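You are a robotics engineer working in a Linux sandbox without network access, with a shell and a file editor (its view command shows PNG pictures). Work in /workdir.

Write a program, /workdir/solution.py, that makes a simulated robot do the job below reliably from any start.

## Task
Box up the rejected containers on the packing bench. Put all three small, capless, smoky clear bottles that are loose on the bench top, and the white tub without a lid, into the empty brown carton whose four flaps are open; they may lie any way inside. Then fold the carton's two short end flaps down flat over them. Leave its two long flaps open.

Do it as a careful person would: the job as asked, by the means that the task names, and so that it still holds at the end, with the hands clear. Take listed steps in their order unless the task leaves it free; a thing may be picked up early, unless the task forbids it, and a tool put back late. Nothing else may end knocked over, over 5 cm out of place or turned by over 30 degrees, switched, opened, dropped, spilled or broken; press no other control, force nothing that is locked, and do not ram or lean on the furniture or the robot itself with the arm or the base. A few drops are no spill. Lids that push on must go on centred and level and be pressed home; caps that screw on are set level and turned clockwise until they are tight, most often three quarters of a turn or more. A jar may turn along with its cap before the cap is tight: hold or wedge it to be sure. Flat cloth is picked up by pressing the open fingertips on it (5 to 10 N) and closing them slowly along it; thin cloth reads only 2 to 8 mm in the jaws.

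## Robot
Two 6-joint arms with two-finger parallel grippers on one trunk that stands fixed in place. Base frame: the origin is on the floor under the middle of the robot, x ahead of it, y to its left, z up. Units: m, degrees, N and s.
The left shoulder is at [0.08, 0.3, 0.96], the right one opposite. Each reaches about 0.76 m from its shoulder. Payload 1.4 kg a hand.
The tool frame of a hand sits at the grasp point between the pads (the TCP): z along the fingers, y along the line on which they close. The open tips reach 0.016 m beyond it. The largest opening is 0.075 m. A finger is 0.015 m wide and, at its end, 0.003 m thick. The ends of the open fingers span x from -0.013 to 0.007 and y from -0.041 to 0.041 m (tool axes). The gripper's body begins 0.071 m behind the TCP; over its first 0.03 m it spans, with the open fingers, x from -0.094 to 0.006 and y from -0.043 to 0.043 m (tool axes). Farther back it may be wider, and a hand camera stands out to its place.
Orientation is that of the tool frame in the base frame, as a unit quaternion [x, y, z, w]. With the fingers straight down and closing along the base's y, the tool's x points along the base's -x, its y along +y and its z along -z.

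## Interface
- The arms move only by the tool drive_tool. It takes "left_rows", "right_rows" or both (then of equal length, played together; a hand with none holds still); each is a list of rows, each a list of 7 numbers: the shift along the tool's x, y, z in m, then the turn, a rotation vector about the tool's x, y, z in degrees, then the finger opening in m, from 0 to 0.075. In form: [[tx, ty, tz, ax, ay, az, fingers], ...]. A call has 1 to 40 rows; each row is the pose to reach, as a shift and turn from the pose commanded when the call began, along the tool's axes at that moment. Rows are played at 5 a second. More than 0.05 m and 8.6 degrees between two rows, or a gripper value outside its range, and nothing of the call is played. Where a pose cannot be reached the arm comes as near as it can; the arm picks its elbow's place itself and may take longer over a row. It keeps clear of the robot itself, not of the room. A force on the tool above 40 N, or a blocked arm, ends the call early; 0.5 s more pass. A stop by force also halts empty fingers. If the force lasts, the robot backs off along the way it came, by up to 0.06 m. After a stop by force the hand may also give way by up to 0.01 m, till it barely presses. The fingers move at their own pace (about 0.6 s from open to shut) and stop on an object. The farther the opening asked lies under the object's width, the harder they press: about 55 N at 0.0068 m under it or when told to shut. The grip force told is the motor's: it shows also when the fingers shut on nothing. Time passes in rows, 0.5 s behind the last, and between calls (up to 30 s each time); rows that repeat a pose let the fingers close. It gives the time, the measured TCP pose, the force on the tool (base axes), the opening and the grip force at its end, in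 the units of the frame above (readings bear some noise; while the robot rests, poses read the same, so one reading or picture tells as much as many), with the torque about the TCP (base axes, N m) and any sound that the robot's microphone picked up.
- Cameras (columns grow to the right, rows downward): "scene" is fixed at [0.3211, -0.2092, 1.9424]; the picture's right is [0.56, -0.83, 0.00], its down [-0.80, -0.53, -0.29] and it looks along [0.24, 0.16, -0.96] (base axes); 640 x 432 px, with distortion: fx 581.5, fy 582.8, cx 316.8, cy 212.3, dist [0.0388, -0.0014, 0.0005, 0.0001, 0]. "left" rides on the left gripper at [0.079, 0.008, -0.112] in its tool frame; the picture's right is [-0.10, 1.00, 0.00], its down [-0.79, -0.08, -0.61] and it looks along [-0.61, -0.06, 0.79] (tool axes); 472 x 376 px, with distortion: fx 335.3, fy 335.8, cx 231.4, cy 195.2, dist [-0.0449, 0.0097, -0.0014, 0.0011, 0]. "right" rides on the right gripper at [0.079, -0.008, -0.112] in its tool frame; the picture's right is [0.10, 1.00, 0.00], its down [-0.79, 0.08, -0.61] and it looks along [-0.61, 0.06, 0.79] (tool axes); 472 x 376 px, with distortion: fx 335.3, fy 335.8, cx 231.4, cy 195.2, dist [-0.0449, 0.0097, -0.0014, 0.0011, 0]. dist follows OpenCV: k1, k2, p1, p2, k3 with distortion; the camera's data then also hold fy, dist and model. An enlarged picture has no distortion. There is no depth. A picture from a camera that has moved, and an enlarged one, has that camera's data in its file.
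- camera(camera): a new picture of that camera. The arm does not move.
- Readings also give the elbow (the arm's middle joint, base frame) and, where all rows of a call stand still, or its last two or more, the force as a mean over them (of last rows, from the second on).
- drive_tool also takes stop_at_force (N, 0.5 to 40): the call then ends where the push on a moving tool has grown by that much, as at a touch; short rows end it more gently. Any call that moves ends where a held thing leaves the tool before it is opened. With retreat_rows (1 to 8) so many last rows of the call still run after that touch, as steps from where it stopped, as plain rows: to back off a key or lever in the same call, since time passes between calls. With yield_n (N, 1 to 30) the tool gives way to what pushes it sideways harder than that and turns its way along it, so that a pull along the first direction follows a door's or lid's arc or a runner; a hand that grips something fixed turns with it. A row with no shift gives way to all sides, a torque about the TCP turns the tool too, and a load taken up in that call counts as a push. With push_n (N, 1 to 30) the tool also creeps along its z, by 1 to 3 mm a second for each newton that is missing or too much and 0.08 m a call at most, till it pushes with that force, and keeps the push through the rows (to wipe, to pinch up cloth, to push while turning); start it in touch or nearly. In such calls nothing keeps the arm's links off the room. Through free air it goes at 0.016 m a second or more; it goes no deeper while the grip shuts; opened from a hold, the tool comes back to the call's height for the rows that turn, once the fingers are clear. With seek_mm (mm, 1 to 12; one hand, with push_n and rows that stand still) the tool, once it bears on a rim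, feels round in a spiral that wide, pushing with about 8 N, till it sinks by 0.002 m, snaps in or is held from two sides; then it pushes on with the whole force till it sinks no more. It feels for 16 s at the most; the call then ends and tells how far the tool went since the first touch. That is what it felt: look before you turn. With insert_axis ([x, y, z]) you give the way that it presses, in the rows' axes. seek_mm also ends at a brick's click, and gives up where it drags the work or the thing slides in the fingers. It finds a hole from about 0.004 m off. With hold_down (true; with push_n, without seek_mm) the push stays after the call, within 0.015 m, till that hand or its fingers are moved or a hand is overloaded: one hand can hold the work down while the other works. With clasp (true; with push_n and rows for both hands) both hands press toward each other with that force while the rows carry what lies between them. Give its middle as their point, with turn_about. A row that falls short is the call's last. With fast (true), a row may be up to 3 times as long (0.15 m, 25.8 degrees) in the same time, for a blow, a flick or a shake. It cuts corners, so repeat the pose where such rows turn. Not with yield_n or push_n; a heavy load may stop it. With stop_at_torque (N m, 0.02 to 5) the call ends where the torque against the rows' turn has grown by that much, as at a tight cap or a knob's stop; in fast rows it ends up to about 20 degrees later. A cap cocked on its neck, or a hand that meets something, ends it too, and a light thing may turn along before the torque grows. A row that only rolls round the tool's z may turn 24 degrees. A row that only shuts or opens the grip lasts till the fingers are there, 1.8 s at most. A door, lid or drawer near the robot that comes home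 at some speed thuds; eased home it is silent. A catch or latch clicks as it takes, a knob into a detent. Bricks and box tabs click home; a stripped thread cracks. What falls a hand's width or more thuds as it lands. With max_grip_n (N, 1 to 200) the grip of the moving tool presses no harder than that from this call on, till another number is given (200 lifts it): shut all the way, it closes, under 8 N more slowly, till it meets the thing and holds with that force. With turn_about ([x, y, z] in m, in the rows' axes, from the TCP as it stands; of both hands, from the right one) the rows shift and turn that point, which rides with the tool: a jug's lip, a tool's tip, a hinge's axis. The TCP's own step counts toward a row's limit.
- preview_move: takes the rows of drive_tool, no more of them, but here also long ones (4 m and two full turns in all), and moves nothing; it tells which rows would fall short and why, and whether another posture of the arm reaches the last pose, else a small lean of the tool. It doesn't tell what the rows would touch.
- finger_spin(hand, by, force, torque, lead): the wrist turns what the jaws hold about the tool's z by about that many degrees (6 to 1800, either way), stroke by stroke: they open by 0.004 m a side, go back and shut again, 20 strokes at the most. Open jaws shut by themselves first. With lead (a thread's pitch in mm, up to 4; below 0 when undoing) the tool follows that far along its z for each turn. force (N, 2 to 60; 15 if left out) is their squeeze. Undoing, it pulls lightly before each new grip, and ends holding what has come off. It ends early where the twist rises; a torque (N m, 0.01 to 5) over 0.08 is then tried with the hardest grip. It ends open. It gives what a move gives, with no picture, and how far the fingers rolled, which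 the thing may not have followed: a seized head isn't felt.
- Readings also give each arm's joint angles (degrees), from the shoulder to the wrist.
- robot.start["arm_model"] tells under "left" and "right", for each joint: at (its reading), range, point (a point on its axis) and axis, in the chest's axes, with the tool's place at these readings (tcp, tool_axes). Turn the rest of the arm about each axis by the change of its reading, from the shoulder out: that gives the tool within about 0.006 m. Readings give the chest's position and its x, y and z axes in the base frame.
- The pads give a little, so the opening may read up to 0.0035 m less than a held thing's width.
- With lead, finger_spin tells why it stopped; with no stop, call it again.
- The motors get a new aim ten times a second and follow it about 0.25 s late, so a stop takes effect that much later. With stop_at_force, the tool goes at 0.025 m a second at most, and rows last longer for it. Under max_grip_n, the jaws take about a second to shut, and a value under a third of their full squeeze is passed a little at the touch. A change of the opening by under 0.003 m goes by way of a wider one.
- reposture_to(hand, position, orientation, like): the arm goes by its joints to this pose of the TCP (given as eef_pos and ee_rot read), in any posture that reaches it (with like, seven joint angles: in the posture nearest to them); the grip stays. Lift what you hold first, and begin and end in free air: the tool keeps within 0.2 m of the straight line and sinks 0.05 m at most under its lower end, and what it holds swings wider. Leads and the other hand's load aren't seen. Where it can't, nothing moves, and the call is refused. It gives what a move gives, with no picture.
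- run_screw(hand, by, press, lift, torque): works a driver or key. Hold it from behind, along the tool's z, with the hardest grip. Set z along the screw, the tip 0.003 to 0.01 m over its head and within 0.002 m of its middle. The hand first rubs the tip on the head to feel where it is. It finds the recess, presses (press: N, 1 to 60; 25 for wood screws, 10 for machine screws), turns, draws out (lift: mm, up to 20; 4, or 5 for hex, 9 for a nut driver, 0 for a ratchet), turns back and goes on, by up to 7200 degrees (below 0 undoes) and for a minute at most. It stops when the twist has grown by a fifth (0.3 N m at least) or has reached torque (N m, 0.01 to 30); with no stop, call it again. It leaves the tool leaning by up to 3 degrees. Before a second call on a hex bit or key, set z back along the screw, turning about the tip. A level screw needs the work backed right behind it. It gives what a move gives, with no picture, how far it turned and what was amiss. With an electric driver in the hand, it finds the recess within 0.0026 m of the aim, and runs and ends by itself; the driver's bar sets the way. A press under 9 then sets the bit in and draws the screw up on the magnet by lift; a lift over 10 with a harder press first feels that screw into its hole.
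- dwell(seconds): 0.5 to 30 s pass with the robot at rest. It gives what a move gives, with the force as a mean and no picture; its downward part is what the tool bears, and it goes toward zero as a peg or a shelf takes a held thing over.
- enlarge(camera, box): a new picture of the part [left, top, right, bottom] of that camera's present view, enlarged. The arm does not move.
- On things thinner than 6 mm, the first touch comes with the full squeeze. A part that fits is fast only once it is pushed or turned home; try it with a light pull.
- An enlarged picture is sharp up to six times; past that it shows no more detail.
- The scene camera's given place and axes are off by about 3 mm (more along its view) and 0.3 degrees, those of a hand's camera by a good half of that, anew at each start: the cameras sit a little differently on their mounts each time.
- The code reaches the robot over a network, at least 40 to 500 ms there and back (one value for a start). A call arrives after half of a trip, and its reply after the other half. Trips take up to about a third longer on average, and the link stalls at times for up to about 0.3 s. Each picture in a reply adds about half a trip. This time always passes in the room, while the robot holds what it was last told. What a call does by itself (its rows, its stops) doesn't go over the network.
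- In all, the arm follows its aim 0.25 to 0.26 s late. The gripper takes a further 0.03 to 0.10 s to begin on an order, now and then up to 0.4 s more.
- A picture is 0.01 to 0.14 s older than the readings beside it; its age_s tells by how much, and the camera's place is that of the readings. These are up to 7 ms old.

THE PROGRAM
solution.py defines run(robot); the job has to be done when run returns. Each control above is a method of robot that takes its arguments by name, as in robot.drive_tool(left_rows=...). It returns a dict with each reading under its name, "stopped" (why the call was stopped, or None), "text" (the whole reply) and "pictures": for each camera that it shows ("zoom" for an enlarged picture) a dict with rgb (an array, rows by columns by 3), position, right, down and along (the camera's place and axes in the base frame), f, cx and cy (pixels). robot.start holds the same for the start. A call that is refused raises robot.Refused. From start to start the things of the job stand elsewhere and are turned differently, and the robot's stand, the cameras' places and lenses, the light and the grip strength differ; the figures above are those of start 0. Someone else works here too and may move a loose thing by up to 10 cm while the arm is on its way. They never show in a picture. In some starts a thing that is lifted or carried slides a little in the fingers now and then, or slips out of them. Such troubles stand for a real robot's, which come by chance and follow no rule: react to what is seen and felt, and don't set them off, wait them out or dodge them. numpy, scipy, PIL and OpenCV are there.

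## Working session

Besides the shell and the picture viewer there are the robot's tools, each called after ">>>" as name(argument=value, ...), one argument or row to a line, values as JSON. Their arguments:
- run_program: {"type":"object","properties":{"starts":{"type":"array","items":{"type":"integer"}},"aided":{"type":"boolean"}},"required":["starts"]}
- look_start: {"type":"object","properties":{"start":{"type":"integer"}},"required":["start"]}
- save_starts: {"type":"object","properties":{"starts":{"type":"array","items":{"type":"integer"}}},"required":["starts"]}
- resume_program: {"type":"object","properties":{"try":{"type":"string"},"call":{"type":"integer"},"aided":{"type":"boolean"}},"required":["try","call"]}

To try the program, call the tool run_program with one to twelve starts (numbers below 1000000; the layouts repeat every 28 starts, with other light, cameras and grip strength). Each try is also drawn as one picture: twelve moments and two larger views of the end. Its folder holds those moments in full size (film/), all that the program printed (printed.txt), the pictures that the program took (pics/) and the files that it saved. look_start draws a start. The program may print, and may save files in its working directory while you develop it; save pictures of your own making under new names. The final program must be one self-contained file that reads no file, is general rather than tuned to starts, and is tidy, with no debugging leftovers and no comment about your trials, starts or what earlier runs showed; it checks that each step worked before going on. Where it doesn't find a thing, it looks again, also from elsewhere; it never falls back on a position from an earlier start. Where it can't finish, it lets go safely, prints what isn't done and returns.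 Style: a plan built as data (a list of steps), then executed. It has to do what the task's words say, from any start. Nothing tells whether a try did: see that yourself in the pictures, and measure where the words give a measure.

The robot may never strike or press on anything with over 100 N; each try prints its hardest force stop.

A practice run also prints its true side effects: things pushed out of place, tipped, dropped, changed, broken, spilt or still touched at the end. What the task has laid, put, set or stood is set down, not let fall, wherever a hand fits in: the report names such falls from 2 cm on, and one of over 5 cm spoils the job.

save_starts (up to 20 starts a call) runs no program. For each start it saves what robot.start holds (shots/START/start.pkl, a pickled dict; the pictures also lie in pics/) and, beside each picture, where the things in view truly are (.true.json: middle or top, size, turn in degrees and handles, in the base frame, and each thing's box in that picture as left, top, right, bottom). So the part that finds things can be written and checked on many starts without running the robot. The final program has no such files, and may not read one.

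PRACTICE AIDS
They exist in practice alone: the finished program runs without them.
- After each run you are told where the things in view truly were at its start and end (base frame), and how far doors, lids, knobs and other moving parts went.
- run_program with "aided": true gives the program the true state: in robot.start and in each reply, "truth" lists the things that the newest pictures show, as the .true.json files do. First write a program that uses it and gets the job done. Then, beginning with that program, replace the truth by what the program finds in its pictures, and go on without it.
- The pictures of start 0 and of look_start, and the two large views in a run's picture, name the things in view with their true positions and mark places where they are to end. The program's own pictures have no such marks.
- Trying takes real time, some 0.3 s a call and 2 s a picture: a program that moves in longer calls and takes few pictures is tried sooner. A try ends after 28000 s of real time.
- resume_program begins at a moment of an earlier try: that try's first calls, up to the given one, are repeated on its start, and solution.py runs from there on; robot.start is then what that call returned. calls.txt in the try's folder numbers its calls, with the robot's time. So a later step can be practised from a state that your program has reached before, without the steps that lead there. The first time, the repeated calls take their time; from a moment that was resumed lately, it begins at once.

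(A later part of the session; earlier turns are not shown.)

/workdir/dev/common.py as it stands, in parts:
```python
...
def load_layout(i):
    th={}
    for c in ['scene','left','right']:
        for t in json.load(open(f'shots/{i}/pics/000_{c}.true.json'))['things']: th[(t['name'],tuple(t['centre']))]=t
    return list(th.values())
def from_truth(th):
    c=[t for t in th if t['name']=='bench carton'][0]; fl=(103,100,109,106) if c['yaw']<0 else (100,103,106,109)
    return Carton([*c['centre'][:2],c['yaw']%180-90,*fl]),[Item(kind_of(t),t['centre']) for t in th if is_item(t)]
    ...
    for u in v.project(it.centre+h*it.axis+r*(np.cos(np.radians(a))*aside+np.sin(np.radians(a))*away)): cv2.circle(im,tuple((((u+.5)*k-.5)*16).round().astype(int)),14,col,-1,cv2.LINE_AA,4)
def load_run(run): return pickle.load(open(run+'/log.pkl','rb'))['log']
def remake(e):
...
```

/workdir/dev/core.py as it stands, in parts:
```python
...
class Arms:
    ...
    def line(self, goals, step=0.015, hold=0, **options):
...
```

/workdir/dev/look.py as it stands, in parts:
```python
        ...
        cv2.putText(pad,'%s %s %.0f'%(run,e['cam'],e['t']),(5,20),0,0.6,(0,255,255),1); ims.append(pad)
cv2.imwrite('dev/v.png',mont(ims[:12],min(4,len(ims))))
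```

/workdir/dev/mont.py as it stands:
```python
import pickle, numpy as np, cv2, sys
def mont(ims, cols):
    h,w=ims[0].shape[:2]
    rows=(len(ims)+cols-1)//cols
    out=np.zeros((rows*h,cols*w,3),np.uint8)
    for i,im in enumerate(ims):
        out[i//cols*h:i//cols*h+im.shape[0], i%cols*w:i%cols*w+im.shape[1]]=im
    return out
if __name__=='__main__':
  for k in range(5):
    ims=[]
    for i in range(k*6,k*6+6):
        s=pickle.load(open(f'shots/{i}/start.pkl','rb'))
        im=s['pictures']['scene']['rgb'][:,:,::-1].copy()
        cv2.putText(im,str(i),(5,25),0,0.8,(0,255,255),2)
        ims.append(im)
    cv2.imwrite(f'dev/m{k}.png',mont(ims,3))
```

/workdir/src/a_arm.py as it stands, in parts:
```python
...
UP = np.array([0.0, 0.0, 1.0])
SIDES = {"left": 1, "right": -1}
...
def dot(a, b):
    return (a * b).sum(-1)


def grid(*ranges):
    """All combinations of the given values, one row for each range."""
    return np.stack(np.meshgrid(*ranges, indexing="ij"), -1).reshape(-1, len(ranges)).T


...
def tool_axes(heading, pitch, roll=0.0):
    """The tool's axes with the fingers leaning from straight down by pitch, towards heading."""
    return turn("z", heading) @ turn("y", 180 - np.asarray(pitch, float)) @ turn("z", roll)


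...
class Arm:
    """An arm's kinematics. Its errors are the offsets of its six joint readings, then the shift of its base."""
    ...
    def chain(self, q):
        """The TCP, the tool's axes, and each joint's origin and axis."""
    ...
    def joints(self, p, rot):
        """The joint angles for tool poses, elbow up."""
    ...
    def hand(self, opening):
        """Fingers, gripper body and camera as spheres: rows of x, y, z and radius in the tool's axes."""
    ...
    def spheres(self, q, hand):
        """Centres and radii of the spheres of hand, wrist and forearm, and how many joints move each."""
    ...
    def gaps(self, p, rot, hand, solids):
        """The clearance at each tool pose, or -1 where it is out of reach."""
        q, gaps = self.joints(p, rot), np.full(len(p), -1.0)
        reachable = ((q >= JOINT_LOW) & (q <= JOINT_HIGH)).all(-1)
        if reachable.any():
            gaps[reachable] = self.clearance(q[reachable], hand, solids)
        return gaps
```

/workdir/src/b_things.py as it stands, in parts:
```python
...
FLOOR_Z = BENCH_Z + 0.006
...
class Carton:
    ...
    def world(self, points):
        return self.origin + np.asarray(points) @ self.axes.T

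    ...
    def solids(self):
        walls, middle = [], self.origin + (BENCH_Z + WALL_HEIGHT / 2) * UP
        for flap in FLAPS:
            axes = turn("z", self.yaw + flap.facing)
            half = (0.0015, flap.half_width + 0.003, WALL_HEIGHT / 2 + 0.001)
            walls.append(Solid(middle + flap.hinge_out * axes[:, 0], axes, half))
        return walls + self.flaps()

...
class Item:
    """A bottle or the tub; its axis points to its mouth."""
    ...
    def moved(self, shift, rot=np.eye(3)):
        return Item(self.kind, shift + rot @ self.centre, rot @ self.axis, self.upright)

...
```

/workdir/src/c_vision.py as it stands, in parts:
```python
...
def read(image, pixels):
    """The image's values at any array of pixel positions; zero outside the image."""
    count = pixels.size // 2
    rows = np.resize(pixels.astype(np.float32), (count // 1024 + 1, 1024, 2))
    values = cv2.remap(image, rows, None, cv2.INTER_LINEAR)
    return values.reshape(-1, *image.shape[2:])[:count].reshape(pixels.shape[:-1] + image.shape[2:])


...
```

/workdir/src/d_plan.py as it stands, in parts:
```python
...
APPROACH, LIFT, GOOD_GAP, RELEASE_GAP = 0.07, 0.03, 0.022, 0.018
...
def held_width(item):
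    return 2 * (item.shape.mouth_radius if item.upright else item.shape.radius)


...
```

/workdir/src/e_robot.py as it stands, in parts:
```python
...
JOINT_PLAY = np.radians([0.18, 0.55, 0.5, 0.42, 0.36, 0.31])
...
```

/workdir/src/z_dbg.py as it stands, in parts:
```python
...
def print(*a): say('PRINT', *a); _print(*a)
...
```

View /workdir/runs/008_start24/film.png

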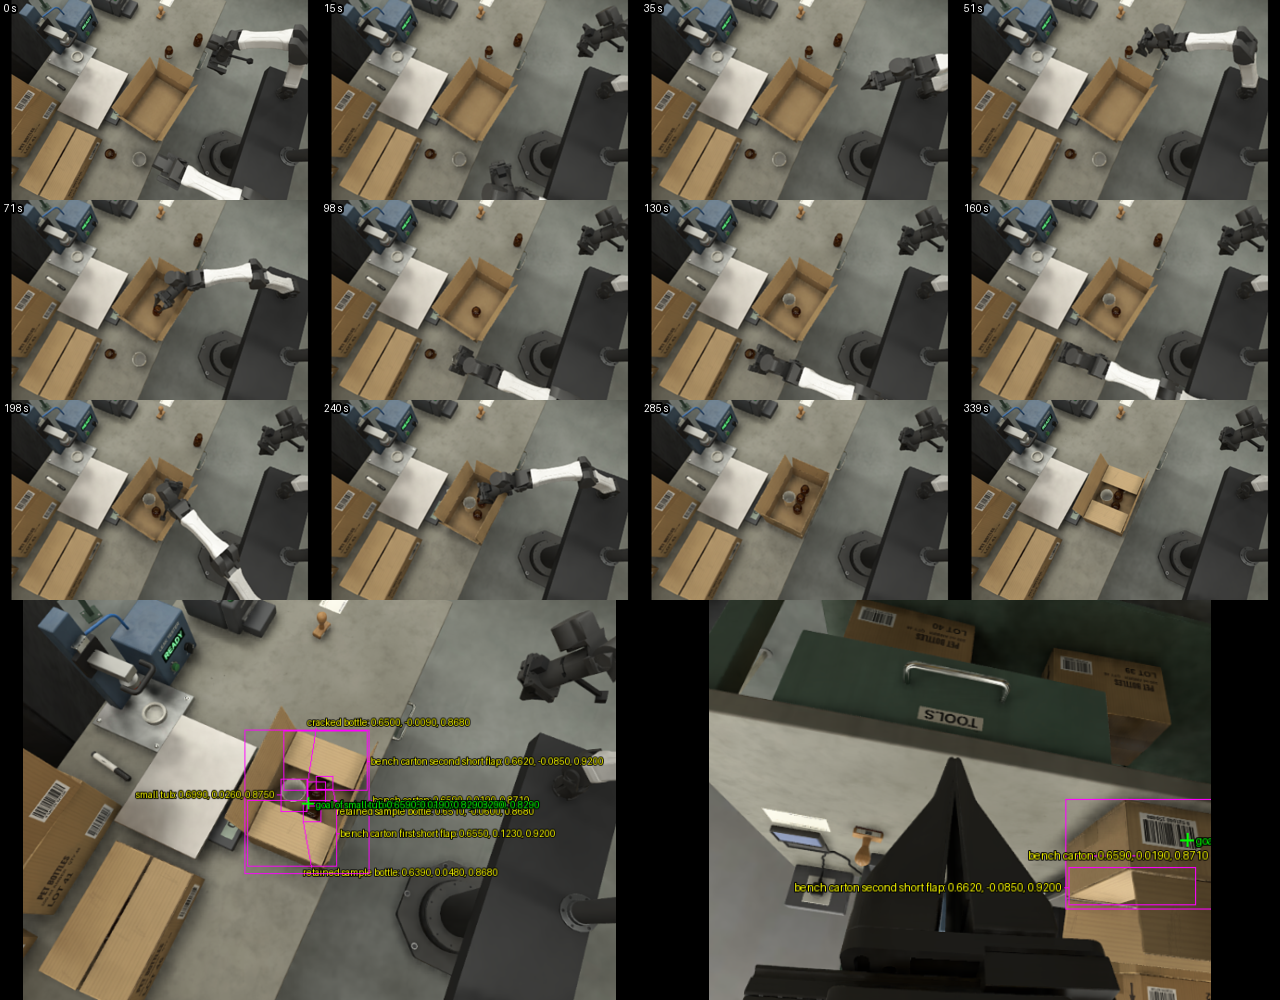

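```bash
cd /workdir; cat > dev/tab2.py <<'E'
exec(open('dev/common.py').read())
for i in range(28):
    C,items=from_truth(load_layout(i))
    print(i,(C.origin[:2]*1e3).round().astype(int),round(C.yaw),' '.join('%s%s'%(it.kind[0],(it.centre[:2]*1e3).round().astype(int).tolist()) for it in sorted(items,key=lambda k:k.centre[1])))
E
python3 dev/tab2.py; grep calib runs/00[678]*/notes.txt | cut -c1-130
```

```text
0 [591 -83] 4 b[528, -400] b[713, -300] b[620, 137] t[610, 448]
1 [558  34] 0 b[705, -430] b[673, -311] b[595, 298] t[671, 391]
2 [600 -50] 0 b[511, -376] b[599, -298] b[696, 215] t[628, 306]
3 [573  82] 0 b[507, -414] b[570, -156] t[662, 384] b[520, 394]
4 [632  -8] 3 b[555, -377] b[710, -247] b[634, 294] t[655, 421]
5 [600   0] 0 b[647, -408] b[699, -254] b[509, 331] t[696, 387]
6 [600   0] 0 b[640, -327] b[666, -198] b[610, 268] t[522, 350]
7 [573  40] -6 b[503, -248] b[606, -218] b[596, 392] t[673, 508]
8 [575 -51] -4 b[681, -356] b[636, -251] b[516, 201] t[541, 421]
9 [596  13] -4 b[585, -392] b[517, -311] b[693, 241] t[625, 398]
10 [571 -29] -8 b[615, -447] b[705, -307] b[559, 238] t[645, 492]
11 [600   0] 0 b[624, -411] b[519, -280] b[513, 217] t[682, 305]
12 [604 -28] 5 b[625, -432] b[597, -269] b[570, 220] t[511, 369]
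13 [650   0] 0 b[612, -322] b[717, -269] t[629, 244] b[761, 338]
14 [587 -25] -4 b[640, -433] b[541, -321] b[547, 187] t[564, 428]
15 [603  24] 5 b[560, -498] b[659, -298] b[597, 272] t[595, 358]
16 [ 556 -133] 1 b[536, -488] b[509, -406] b[558, 297] t[625, 450]
17 [600   0] 0 b[525, -217] b[674, -202] t[572, 221] b[640, 345]
18 [596  -3] 4 b[637, -392] b[557, -344] b[661, 216] t[607, 315]
19 [650   0] 0 b[679, -447] b[718, -260] b[654, 247] t[585, 412]
20 [593 -29] -2 b[592, -401] b[636, -318] b[670, 183] t[679, 280]
21 [592  42] -3 b[670, -356] b[640, -200] b[604, 282] t[514, 465]
22 [600   0] 0 b[616, -423] b[549, -259] b[575, 296] t[615, 389]
23 [650   0] 0 b[673, -493] b[726, -200] b[686, 288] t[687, 389]
24 [639  41] -8 b[586, -423] b[709, -279] t[596, 318] b[740, 355]
25 [600   0] 0 b[636, -438] b[560, -311] b[703, 357] t[691, 439]
26 [629 -10] 4 b[570, -313] b[738, -302] b[710, 257] t[730, 406]
27 [600 -50] 0 b[687, -343] b[579, -251] b[503, 186] t[678, 262]
runs/007_start5/notes.txt:  28.1 calib [-0.6 -0.5  1.1  3.3  3.2 -1.7] [11.7 -2.7 -0.3] [-0.3  0.  -0.1] [ 1.8  1.1 -2.3] [103.2  
runs/007_start5/notes.txt:  50.9 calib [0.2 0.1 0.1 0.2 0.3 0.4] [-2.7  0.1  2.8] [ 0.2 -0.1  0. ] [ 1.  -0.  -2.1] [102.8 100.  1
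runs/008_start0/notes.txt:  26.4 calib [ 0.2  0.2  0.6  3.5 -0.6  1.1] [10.2 -1.   0. ] [-0.4  0.   0. ] [-0.5 -0.6 -0.8] [103.2  
runs/008_start0/notes.txt:  45.2 calib [ 0.2 -0.3  0.6  0.3  1.1  1.3] [ 0.3 -7.7  2.1] [0.  0.1 0.1] [ 2.2 -1.2 -1.9] [102.8  99.
runs/008_start23/notes.txt:  28.3 calib [-0.1 -0.   0.5 -3.1 -0.2  1.1] [-14.4   2.6   2. ] [-0.2 -0.1  0. ] [-1.7  0.1 -1. ] [103
runs/008_start23/notes.txt:  51.5 calib [ 0.6 -0.6  0.4 -2.6  0.2 -3. ] [-8.5 -1.2 -0.5] [-0.1 -0.3 -0.1] [-2.9  1.6  0.9] [102.5 
runs/008_start24/notes.txt:  23.6 calib [-0.6 -0.1  0.7 -2.6  2.8  0.6] [-14.1   0.3   2.1] [ 0.1 -0.   0. ] [ 0.7 -0.4 -1.4] [100
runs/008_start24/notes.txt:  44.5 calib [ 0.8  0.1 -0.6 -2.5 -0.8 -3.3] [-16.5   2.2   0.8] [ 0.2 -0.2 -0.1] [-2.5  1.   0.9] [100
```

```bash
cd /workdir; cat > dev/t10.py <<'E'
exec(open('dev/common.py').read())
i=int(sys.argv[1]); side=sys.argv[2]; kind=sys.argv[3]; drop=float(sys.argv[4]); gp=float(sys.argv[5])
C,loose=from_truth(load_layout(i))
E={'left':np.r_[np.radians([-0.6,-0.1,0.7,-2.6,2.8,0.6]),-0.0141,0,0.002],'right':np.r_[np.radians([0.8,0.1,-0.6,-2.5,-0.8,-3.3]),-0.0165,0.002,0.001]}
arm=Arm(side,E[side]); it=Item(kind,[0,0,0]); rot=tool_axes(0,gp); p=(it.shape.length/2-0.007)*UP
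load=it.moved(-p@rot,rot.T); hand=np.r_[arm.hand(min(.075,held_width(it)+0.018)),load.spheres()]; spheres=load.spheres()
h,pi,ro=grid(np.arange(-100,1,5),gp+np.arange(-15,16,5),[-15,0,15])
rot=tool_axes(h*arm.sign,pi,ro*arm.sign); below=(spheres[:,3]-rot[:,2]@(spheres[:,:3]-load.centre).T).max(1)
vs=np.arange(-0.1,0.101,0.02); print('   v',' '.join('%9d'%round(v*1e3) for v in vs))
for u in np.arange(-0.06,0.061,0.02):
    s='%4d'%round(u*1e3)
    for v in vs:
        p=C.world(np.c_[u+0*h,v+0*h,FLOOR_Z+below+drop])-rot@load.centre
        g=np.minimum(arm.gaps(p,rot,hand,C.solids()),arm.gaps(p+LIFT*UP,rot,hand,C.solids())); k=np.argmax(g)
        s+=' %3d:%2d/%2d'%(g[k]*1e3,abs(h[k]),pi[k]) if g[k]>-0.01 else ' '*10
    print(s)
E
export OMP_NUM_THREADS=1; for a in "24 right bottle 0 58" "24 right bottle 0.015 58" "24 left bottle 0 58" "24 left tub 0 58"; do echo $a; python3 dev/t10.py $a; done
```

```text
24 right bottle 0 58
   v      -100       -80       -60       -40       -20         0        20        40        60        80       100
 -60  -5:10/43   0:50/43   0:55/43  -2:60/48  -4:45/48  -4:45/48   0:80/68  -2:80/68  -7:85/68                    
 -40  -2:25/43   2:40/43   0:45/43  -4:30/48  -4:30/48  -4:45/53   3:85/68  -1:75/63  -7:40/58                    
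 -20   0:20/43  -1:30/43  -3:40/53  -3:20/48  -4:30/53   2:50/53   6:65/63   2:60/63                              
   0   0:15/48  -2:25/53  -4:10/53  -4:15/53  -4:35/53   4:55/63   3:55/63  -3:55/63                              
  20  -4:45/48  -4:50/53  -4: 5/53  -4: 0/58   2:35/58   2:45/63   0:50/63                                        
  40  -4:15/58  -4:30/53  -1:20/58   5:25/58   4:35/63   0:40/63                                                  
  60  -1: 0/58   1:10/58   0:15/63   3:20/63  -7:35/68                                                            
24 right bottle 0.015 58
   v      -100       -80       -60       -40       -20         0        20        40        60        80       100
 -60  -2: 0/43   2:45/43   0:55/48  -1:20/43  -3:20/48  -3:20/48   0:75/68   0:75/68  -4:75/68  -8:80/68          
 -40   0:60/43   3:40/43   2:45/48  -2:50/58  -3:35/53  -3:55/53   6:70/68   7:75/68   3:70/68  -6:45/63          
 -20   3:20/43   3:30/53  -2:40/53  -3:30/53  -3:30/53   0:55/58  12:60/63   7:65/63   0:60/68                    
   0   2:15/48  -3:25/58  -3:20/58  -3:20/58  -3:20/58   5:45/58  10:50/63   3:65/68  -3:50/68                    
  20  -3:50/53  -4:40/53  -4:50/58  -4:10/58   3:30/58  11:45/63   2:60/68  -2:45/68                              
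  40  -4:35/53  -4:25/63  -1:20/58   4:25/63  12:30/63   3:40/68  -2:45/68                                        
  60  -1: 0/63   2:10/58   9:15/63  12:20/63   3:30/68  -2:20/68                                                  
24 left bottle 0 58
   v      -100       -80       -60       -40       -20         0        20        40        60        80       100
 -60  -5:75/58  -4:90/73  -2:90/73  -2:90/73  -3:45/43  -3:45/43  -3:45/43  -3:45/43  -3:45/43   0:60/43  -5:25/43
 -40  -1:85/68  -1:85/68   0:90/73  -1:85/68  -1:85/68  -3:65/58  -3:65/58  -3:55/48  -2:60/53   0:55/43  -2:45/43
 -20   0:85/68   4:75/58   5:75/58   6:70/53   6:80/68   3:65/53  -3:40/48  -3:40/48  -3:40/48   0:45/43   0:40/43
   0   0:65/63   4:75/63   4:75/63  10:70/58  14:60/53   9:60/53  -2:50/48  -3:25/53  -3:25/53  -3:40/53   0:30/48
  20   0:55/63   2:65/63   4:60/63  10:60/58  13:70/63  10:55/58   4:45/53  -4:40/53  -4:20/53  -4:20/53  -5:50/53
  40            -2:50/63   0:55/63   2:35/58   9:45/58  14:50/58   9:45/58   3:40/58   1:30/53  -6:45/58  -5:30/53
  60                                -2:40/63   0:45/63   4:50/63   2:40/63  14:30/58  11:25/58   4:25/58   0:10/58
24 left tub 0 58
   v      -100       -80       -60       -40       -20         0        20        40        60        80       100
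 -60  -3:35/48  -1:10/43  -1:10/43  -1:10/43  -1:10/43  -1:10/43  -1:10/43  -1:10/43  -1:10/43  -2:55/48  -2: 5/43
 -40  -3:80/63   2:85/73   2:85/73   2:85/73  -3:80/68  -3:75/53  -3:30/43  -3:30/43  -1:60/53  -2:55/48  -1:50/43
 -20   1:70/63   5:80/68   5:85/73   5:80/68   5:80/68   1:70/58  -2:60/48  -3:10/48  -1:55/53   1:45/48   1:35/43
   0   9:60/58   9:60/58  12:75/63  13:75/68  18:70/63  10:60/53  -2:55/53  -3:35/58  -3:35/58  -2:40/53   0:30/48
  20   2:70/68   6:55/63  10:50/58  14:55/58  20:60/58  14:55/58   4:45/53  -4:40/53  -5:60/58  -5:50/58  -5:35/53
  40  -2:60/68   3:50/63   9:55/63   9:55/63  14:50/63  18:45/58  12:40/58   4:35/58  -2:30/58  -5:50/58  -5:35/63
  60            -4:50/68  -3:45/68   0:55/68   8:30/63   9:35/63   9:35/63   9:35/63   8:25/58   4:20/58   0:10/58
```

```bash
cd /workdir; cat > dev/t11.py <<'E'
exec(open('dev/common.py').read())
import matplotlib; matplotlib.use('Agg'); import matplotlib.pyplot as plt
fig,ax=plt.subplots(2,3,figsize=(15,9))
for n,run in enumerate(sorted(glob.glob('runs/00[78]*'))):
    T=pickle.load(open(run+'/log.pkl','rb'))['track']
    for side,q,goal,aim,loaded in T:
        a=Arm(side); p,R,o,axs=a.chain(q)
        c=(o[4]+p)/2; pts=[((o[1]+o[2])/2,0.5,2),((o[2]+o[3])/2,0.6,3),((o[3]+o[4])/2,0.4,4),(c,0.8,6)]
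        for j in range(6):
            tau=sum(m*9.81*np.dot(np.cross(x-o[j],-UP),axs[j]) for x,m,k in pts if j<k)
            ax.flat[j].plot(tau if j else p[0],np.degrees(aim-q)[j],'o' if side=='left' else '^',color='C%d'%n,mfc='C%d'%n if loaded else 'none',ms=5)
for j in range(6): ax.flat[j].set_title('j%d aim-q'%(j+1)); ax.flat[j].grid(); ax.flat[j].set_ylim(-3,3)
plt.tight_layout(); plt.savefig('dev/v.png',dpi=80)
E
python3 dev/t11.py
```

```text
Traceback (most recent call last):
  File "/workdir/dev/t11.py", line 2, in <module>
    import matplotlib; matplotlib.use('Agg'); import matplotlib.pyplot as plt
    ^^^^^^^^^^^^^^^^^
ModuleNotFoundError: No module named 'matplotlib'
```

View /workdir/dev/v.png

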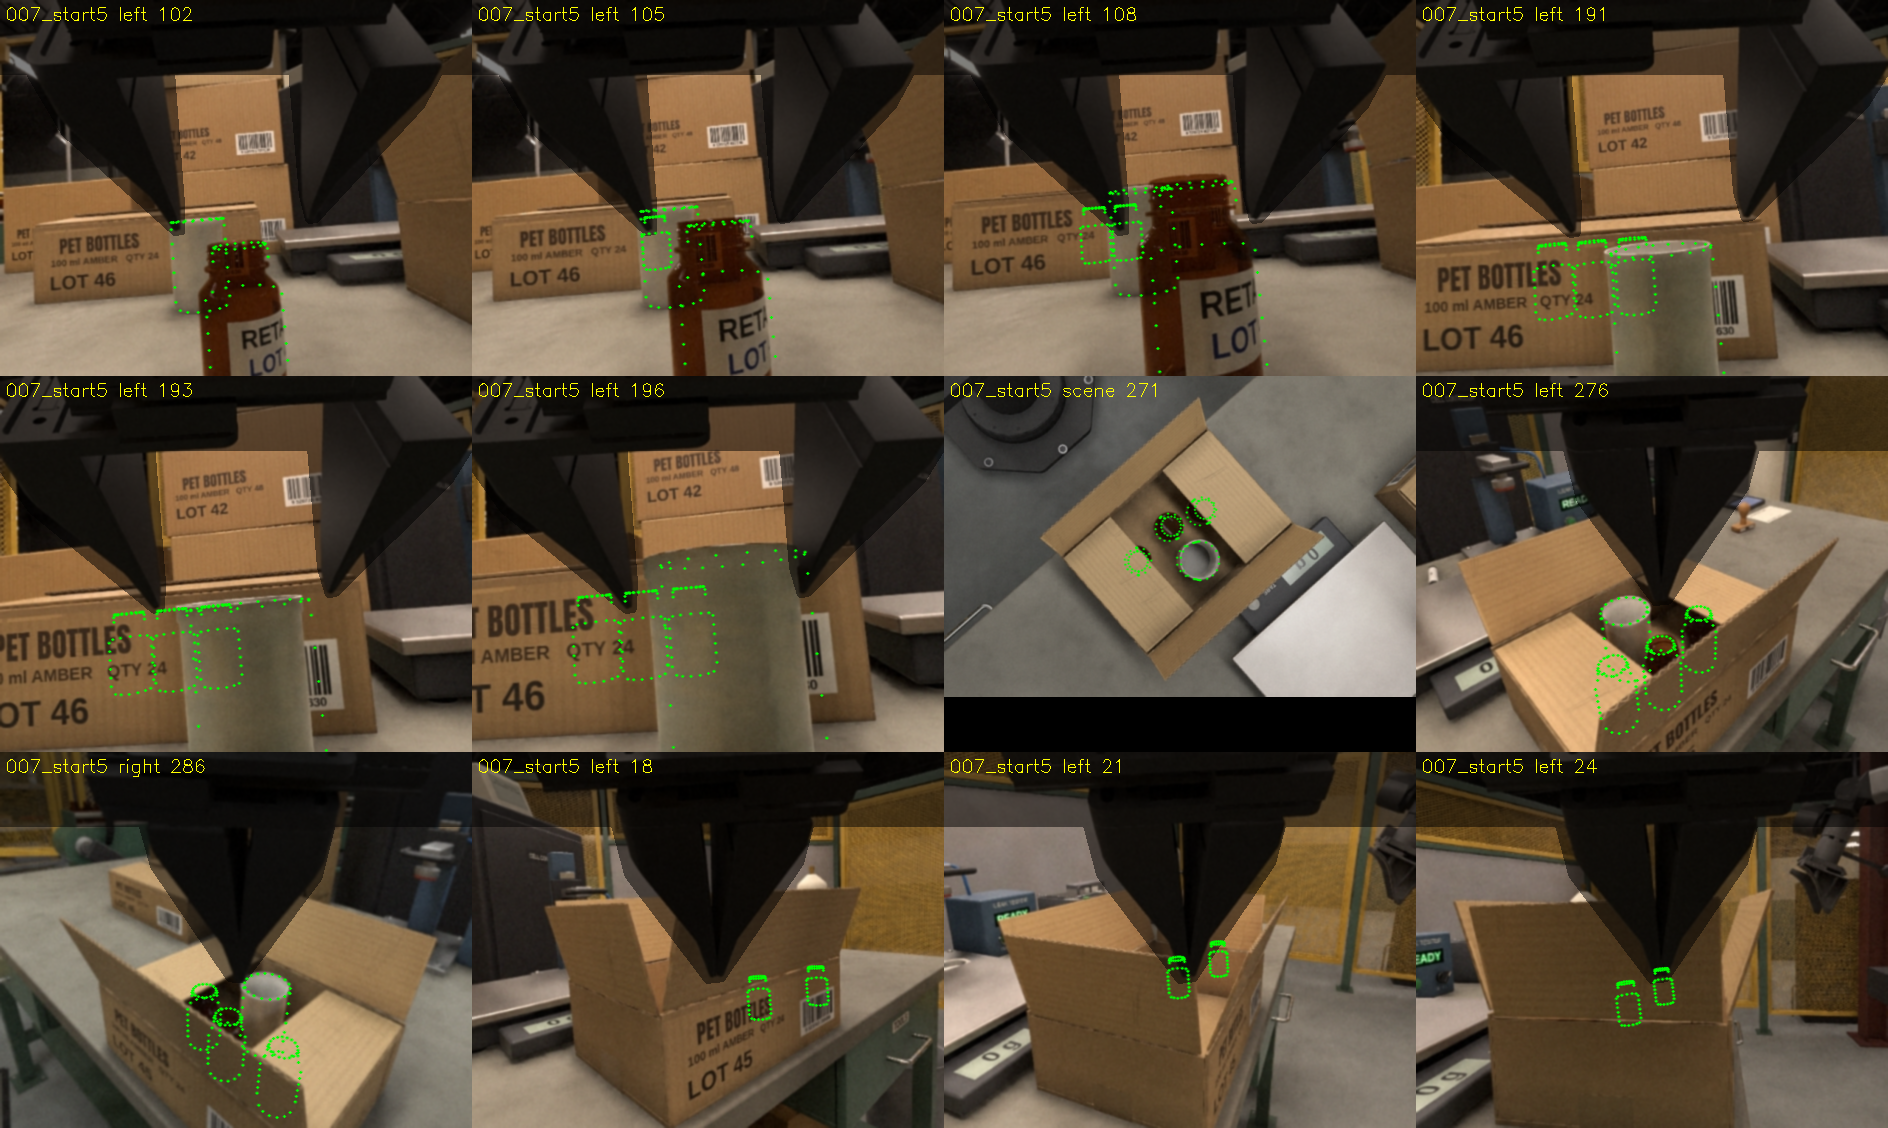

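```bash
cd /workdir; cat > dev/t11.py <<'E'
exec(open('dev/common.py').read())
W,H=420,300; im=np.full((2*H,3*W,3),255,np.uint8); cols=[(255,0,0),(0,140,0),(0,0,255),(200,0,200),(0,150,200),(0,0,0)]
rng=[(0.2,0.8),(-1,9),(-1,4),(-0.5,1.6),(-.6,.6),(-.3,.3)]
for j in range(6):
    x0,y0=j%3*W,j//3*H
    for d in range(-2,3): cv2.line(im,(x0+5,y0+H//2-d*55),(x0+W-5,y0+H//2-d*55),(200,200,200))
    cv2.putText(im,'j%d %s'%(j+1,rng[j]),(x0+5,y0+15),0,.5,(0,0,0))
for n,run in enumerate(sorted(glob.glob('runs/00[78]*'))):
    T=pickle.load(open(run+'/log.pkl','rb'))['track']
    for side,q,goal,aim,loaded in T:
        a=Arm(side); p,R,o,axs=a.chain(q)
        c=(o[4]+p)/2; pts=[((o[1]+o[2])/2,0.5,2),((o[2]+o[3])/2,0.6,3),((o[3]+o[4])/2,0.4,4),(c,0.8,6)]
        for j in range(6):
            tau=sum(m*9.81*np.dot(np.cross(x-o[j],-UP),axs[j]) for x,m,k in pts if j<k) if j else p[0]
            cv2.circle(im,(int(j%3*W+W*(tau-rng[j][0])/(rng[j][1]-rng[j][0])),int(j//3*H+H/2-55*np.degrees(aim-q)[j])),3 if side=='left' else 2,cols[n],-1 if loaded else 1,cv2.LINE_AA)
cv2.imwrite('dev/v.png',im)
E
python3 dev/t11.py
```

```text
(no output)
```

View /workdir/dev/v.png

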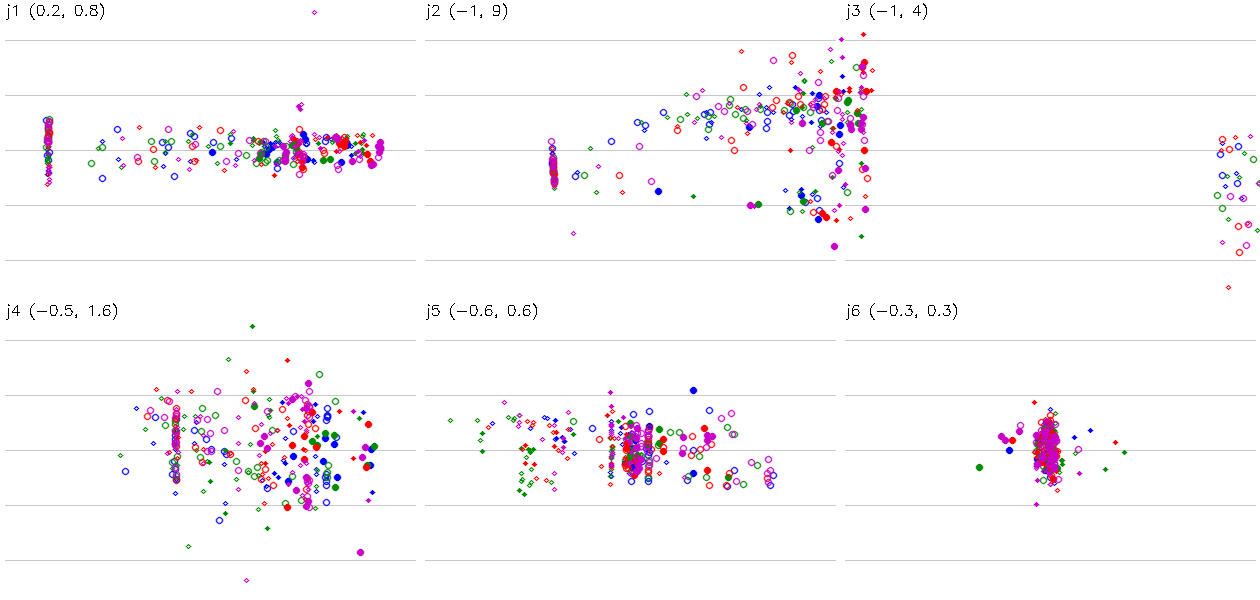

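```bash
cd /workdir; cat > dev/t11.py <<'E'
exec(open('dev/common.py').read())
R=[]
for n,run in enumerate(sorted(glob.glob('runs/'+sys.argv[1]))):
    T=pickle.load(open(run+'/log.pkl','rb'))['track']
    if '008_start24' in run: T=T[:-26]
    for side,q,goal,aim,loaded in T:
        a=Arm(side); p,Rr,o,axs=a.chain(q)
        c=(o[4]+p)/2; pts=[((o[1]+o[2])/2,0.5,2),((o[2]+o[3])/2,0.6,3),((o[3]+o[4])/2,0.4,4),(c,0.8,6)]
        tau=[sum(m*9.81*np.dot(np.cross(x-o[j],-UP),axs[j]) for x,m,k in pts if j<k) for j in range(6)]
        R.append(np.r_[n,side=='left',loaded,tau,np.degrees(aim-q),np.degrees(aim-goal)/np.degrees(JOINT_PLAY),np.degrees(q),p[0]])
R=np.array(R)
for j in (0,1,2,3,4,5):
    tau,lag,d=R[:,3+j],R[:,9+j],R[:,15+j]
    edges=np.percentile(tau,[0,25,50,75,100]) if j in(1,2,3) else [-9,9]
    for lo,hi in zip(edges,edges[1:]):
        s='j%d tau %.1f..%.1f'%(j+1,lo,hi)
        for sg in (1,-1):
            for ld in (0,1):
                m=(tau>=lo)&(tau<=hi)&(d*sg>0.9)&(R[:,2]==ld)&(R[:,-1]>0.3)
                s+=' | dir%+d ld%d n%3d %5.2f sd%.2f'%(sg,ld,m.sum(),np.median(lag[m]) if m.any() else 0,lag[m].std() if m.any() else 0)
        print(s)
for n in range(int(R[:,0].max())+1):
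  for sd in (0,1):
    m=(R[:,0]==n)&(R[:,1]==sd)&(R[:,-1]>0.45)
    print(n,sd,[ '%.2f/%.2f'%tuple(np.median(R[m&(R[:,15+j]*sg>.9),9+j]) for sg in(1,-1)) for j in range(6)])
E
python3 dev/t11.py '00[78]*' 2>/dev/null
```

```text
j1 tau -9.0..9.0 | dir+1 ld0 n 62  0.17 sd0.10 | dir+1 ld1 n 28  0.16 sd0.13 | dir-1 ld0 n 50 -0.21 sd0.10 | dir-1 ld1 n 17 -0.19 sd0.08
j2 tau 2.1..5.1 | dir+1 ld0 n 10  0.40 sd0.21 | dir+1 ld1 n  0  0.00 sd0.00 | dir-1 ld0 n  8 -0.48 sd0.16 | dir-1 ld1 n  1 -0.75 sd0.00
j2 tau 5.1..7.8 | dir+1 ld0 n 56  0.68 sd0.30 | dir+1 ld1 n  2  0.60 sd0.19 | dir-1 ld0 n  2 -0.93 sd0.19 | dir-1 ld1 n  5 -1.01 sd0.07
j2 tau 7.8..8.9 | dir+1 ld0 n 28  0.83 sd0.31 | dir+1 ld1 n 14  0.75 sd0.35 | dir-1 ld0 n 13 -0.80 sd0.67 | dir-1 ld1 n  9 -1.15 sd0.34
j2 tau 8.9..9.8 | dir+1 ld0 n 21  0.72 sd0.61 | dir+1 ld1 n 30  0.76 sd0.68 | dir-1 ld0 n  4 -0.47 sd0.34 | dir-1 ld1 n  8 -0.32 sd1.02
j3 tau 3.5..4.1 | dir+1 ld0 n  1 -0.07 sd0.00 | dir+1 ld1 n  0  0.00 sd0.00 | dir-1 ld0 n 31 -0.60 sd0.67 | dir-1 ld1 n  0  0.00 sd0.00
j3 tau 4.1..4.5 | dir+1 ld0 n 12  0.79 sd0.61 | dir+1 ld1 n  3  0.54 sd0.59 | dir-1 ld0 n 29 -0.53 sd0.46 | dir-1 ld1 n  8 -0.66 sd0.49
j3 tau 4.5..4.6 | dir+1 ld0 n  8  0.52 sd0.30 | dir+1 ld1 n 11 -0.25 sd0.92 | dir-1 ld0 n 36 -0.57 sd0.41 | dir-1 ld1 n  8 -0.85 sd1.69
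j3 tau 4.6..5.1 | dir+1 ld0 n  2  0.35 sd0.16 | dir+1 ld1 n 16 -0.22 sd0.90 | dir-1 ld0 n 24 -0.63 sd0.44 | dir-1 ld1 n 21 -0.43 sd0.90
j4 tau 0.1..0.5 | dir+1 ld0 n 13  0.59 sd0.34 | dir+1 ld1 n  0  0.00 sd0.00 | dir-1 ld0 n  6  0.31 sd0.96 | dir-1 ld1 n  0  0.00 sd0.00
j4 tau 0.5..0.8 | dir+1 ld0 n 22  0.35 sd0.48 | dir+1 ld1 n  6  0.52 sd0.77 | dir-1 ld0 n 30 -0.37 sd0.52 | dir-1 ld1 n  7 -0.24 sd0.53
j4 tau 0.8..1.0 | dir+1 ld0 n 22  0.58 sd0.30 | dir+1 ld1 n 17  0.53 sd1.35 | dir-1 ld0 n 16 -0.55 sd0.28 | dir-1 ld1 n 10 -0.18 sd0.61
j4 tau 1.0..1.4 | dir+1 ld0 n 16  0.61 sd0.35 | dir+1 ld1 n 25  0.15 sd0.56 | dir-1 ld0 n 18 -0.56 sd0.22 | dir-1 ld1 n  5 -0.49 sd0.36
j5 tau -9.0..9.0 | dir+1 ld0 n 55  0.37 sd0.21 | dir+1 ld1 n 26  0.26 sd0.31 | dir-1 ld0 n 58 -0.33 sd0.21 | dir-1 ld1 n 21 -0.24 sd0.32
j6 tau -9.0..9.0 | dir+1 ld0 n 62  0.24 sd0.18 | dir+1 ld1 n 24  0.20 sd0.12 | dir-1 ld0 n 49 -0.25 sd0.18 | dir-1 ld1 n 21 -0.31 sd0.27
0 0 ['0.13/-0.21', '0.76/-0.77', '0.45/-0.62', '0.35/-0.47', '0.40/-0.02', '0.23/-0.30']
0 1 ['0.19/-0.16', '0.68/-0.85', '0.32/-0.51', '0.34/-0.47', '0.27/-0.33', '0.16/-0.29']
1 0 ['0.17/-0.23', '0.78/-0.76', '0.54/-0.53', '0.60/-0.46', '0.53/-0.39', '0.26/-0.26']
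1 1 ['0.11/-0.19', '0.72/-0.94', '0.42/-0.61', '0.32/-0.40', '0.30/-0.28', '0.09/-0.33']
2 0 ['0.20/-0.24', '0.95/0.01', '-0.45/-0.54', '0.32/-0.03', '0.41/-0.27', '0.16/-0.29']
2 1 ['0.20/-0.17', '0.82/-1.14', '-0.25/-0.54', '0.46/-0.52', '0.01/-0.38', '0.28/-0.17']
3 0 ['0.17/-0.19', '0.85/-1.01', '-0.86/-0.68', '0.61/-0.54', '0.43/-0.23', '0.29/-0.40']
3 1 ['0.14/-0.20', '0.60/-1.01', '0.22/-0.63', '0.60/-0.61', '0.24/-0.31', '0.25/-0.26']
```

```bash
cd /workdir; cat > dev/t12.py <<'E'
exec(open('dev/common.py').read())
for i in (0,5,23,24):
    s=pickle.load(open(f'shots/{i}/start.pkl','rb'))
    for side in SIDES:
        a=Arm(side); rot=Rotation.from_quat(s[side+'_ee_rot']).as_matrix(); q=a.joints(np.array(s[side+'_eef_pos']),rot)
        print(i,side,np.degrees(q),s[side+'_joint angles'],s[side+'_elbow'],a.chain(q)[2][2]*1e3)
E
python3 dev/t12.py; sed -n 60,66p runs/008_start24/calls.txt | cut -c1-400; head -c 1500 dev/e3.py
```

```text
0 left [-0.24 26.79 79.31 73.33  0.46  0.11] [0.2, 26.7, 0.0, 93.2, 59.5, 90.4, -0.3] [0.1988, 0.3, 1.1961] [ 198.99  299.42 1195.66]
0 right [  0.22   8.   104.63  67.25  -0.23  -0.12] [0.2, 8.0, 0.0, 118.4, 53.5, 90.2, -0.2] [0.117, -0.2998, 1.2211] [ 116.74 -299.78 1221.43]
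5 left [-0.42 26.75 79.5  73.4   0.46  0.16] [0.4, 26.7, 0.0, 93.2, 59.7, 90.5, -0.1] [0.1991, 0.299, 1.196] [ 198.84  298.99 1195.74]
5 right [-0.27 26.84 79.5  73.54 -0.34 -0.15] [-0.3, 26.8, 0.0, 93.3, 59.8, 90.3, -0.2] [0.1991, -0.301, 1.1959] [ 199.21 -300.65 1195.55]
23 left [ 0.26 26.57 79.03 74.51  0.34  0.26] [-0.3, 26.5, 0.0, 92.8, 60.8, 90.3, -0.3] [0.198, 0.3011, 1.1958] [ 198.07  300.62 1196.13]
23 right [-0.29 26.88 79.62 74.19  0.11 -0.18] [-0.3, 26.9, 0.0, 93.3, 60.5, 89.9, -0.2] [0.1991, -0.3009, 1.195] [ 199.37 -300.7  1195.47]
24 left [ 0.24 26.65 79.14 74.2   0.34  0.24] [-0.3, 26.6, 0.0, 93.0, 60.4, 90.3, -0.2] [0.198, 0.301, 1.1962] [ 198.42  300.58 1195.95]
24 right [-0.27 26.91 79.46 74.44 -0.35 -0.15] [-0.3, 26.8, 0.0, 93.3, 60.6, 90.4, -0.2] [0.1992, -0.3009, 1.1961] [ 199.48 -300.66 1195.42]
60 112.0 s drive_tool
61 113.0 s drive_tool
62 114.8 s drive_tool
63 123.5 s drive_tool
64 123.6 s enlarge
65 123.9 s enlarge
66 124.1 s enlarge
import sys,pickle; sys.path.insert(0,'dev')
for f in('core','world','dbg'): exec(open(f'dev/{f}.py').read())
from mont import mont
ims=[]
tags=sys.argv[1].split(',')
for run in sys.argv[2:]:
  for tag,cam,r,rep in pickle.load(open(run+'/log.pkl','rb')):
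    if cam in SIDES and tag in tags:
        pic=r['pictures'][cam]; im=pic['rgb'][:,:,::-1].copy()
        for t in r['truth']:
            if 'bottle' in t['name'] or 'tub' in t['name']:
                a=np.radians(np.arange(0,360,20)); 
                for z in(-1,1):
                    C=np.array(t['centre'])+np.c_[np.cos(a)*t['size'][1]/2,np.sin(a)*t['size'][1]/2,0*a+z*t['size'][2]/2]
                    if ((C-pic['position'])@pic['along']>0.05).all(): cv2.polylines(im,[(project(pic,C)).astype(np.int32)],True,(0,255,0),1)
        im=im[::-1,::-1].copy(); cv2.putText(im,run[-7:]+cam+tag,(5,20),0,0.6,(0,255,255),1)
        ims.append(im)
cv2.imwrite('dev/v.png',mont(ims[:16],4))
```

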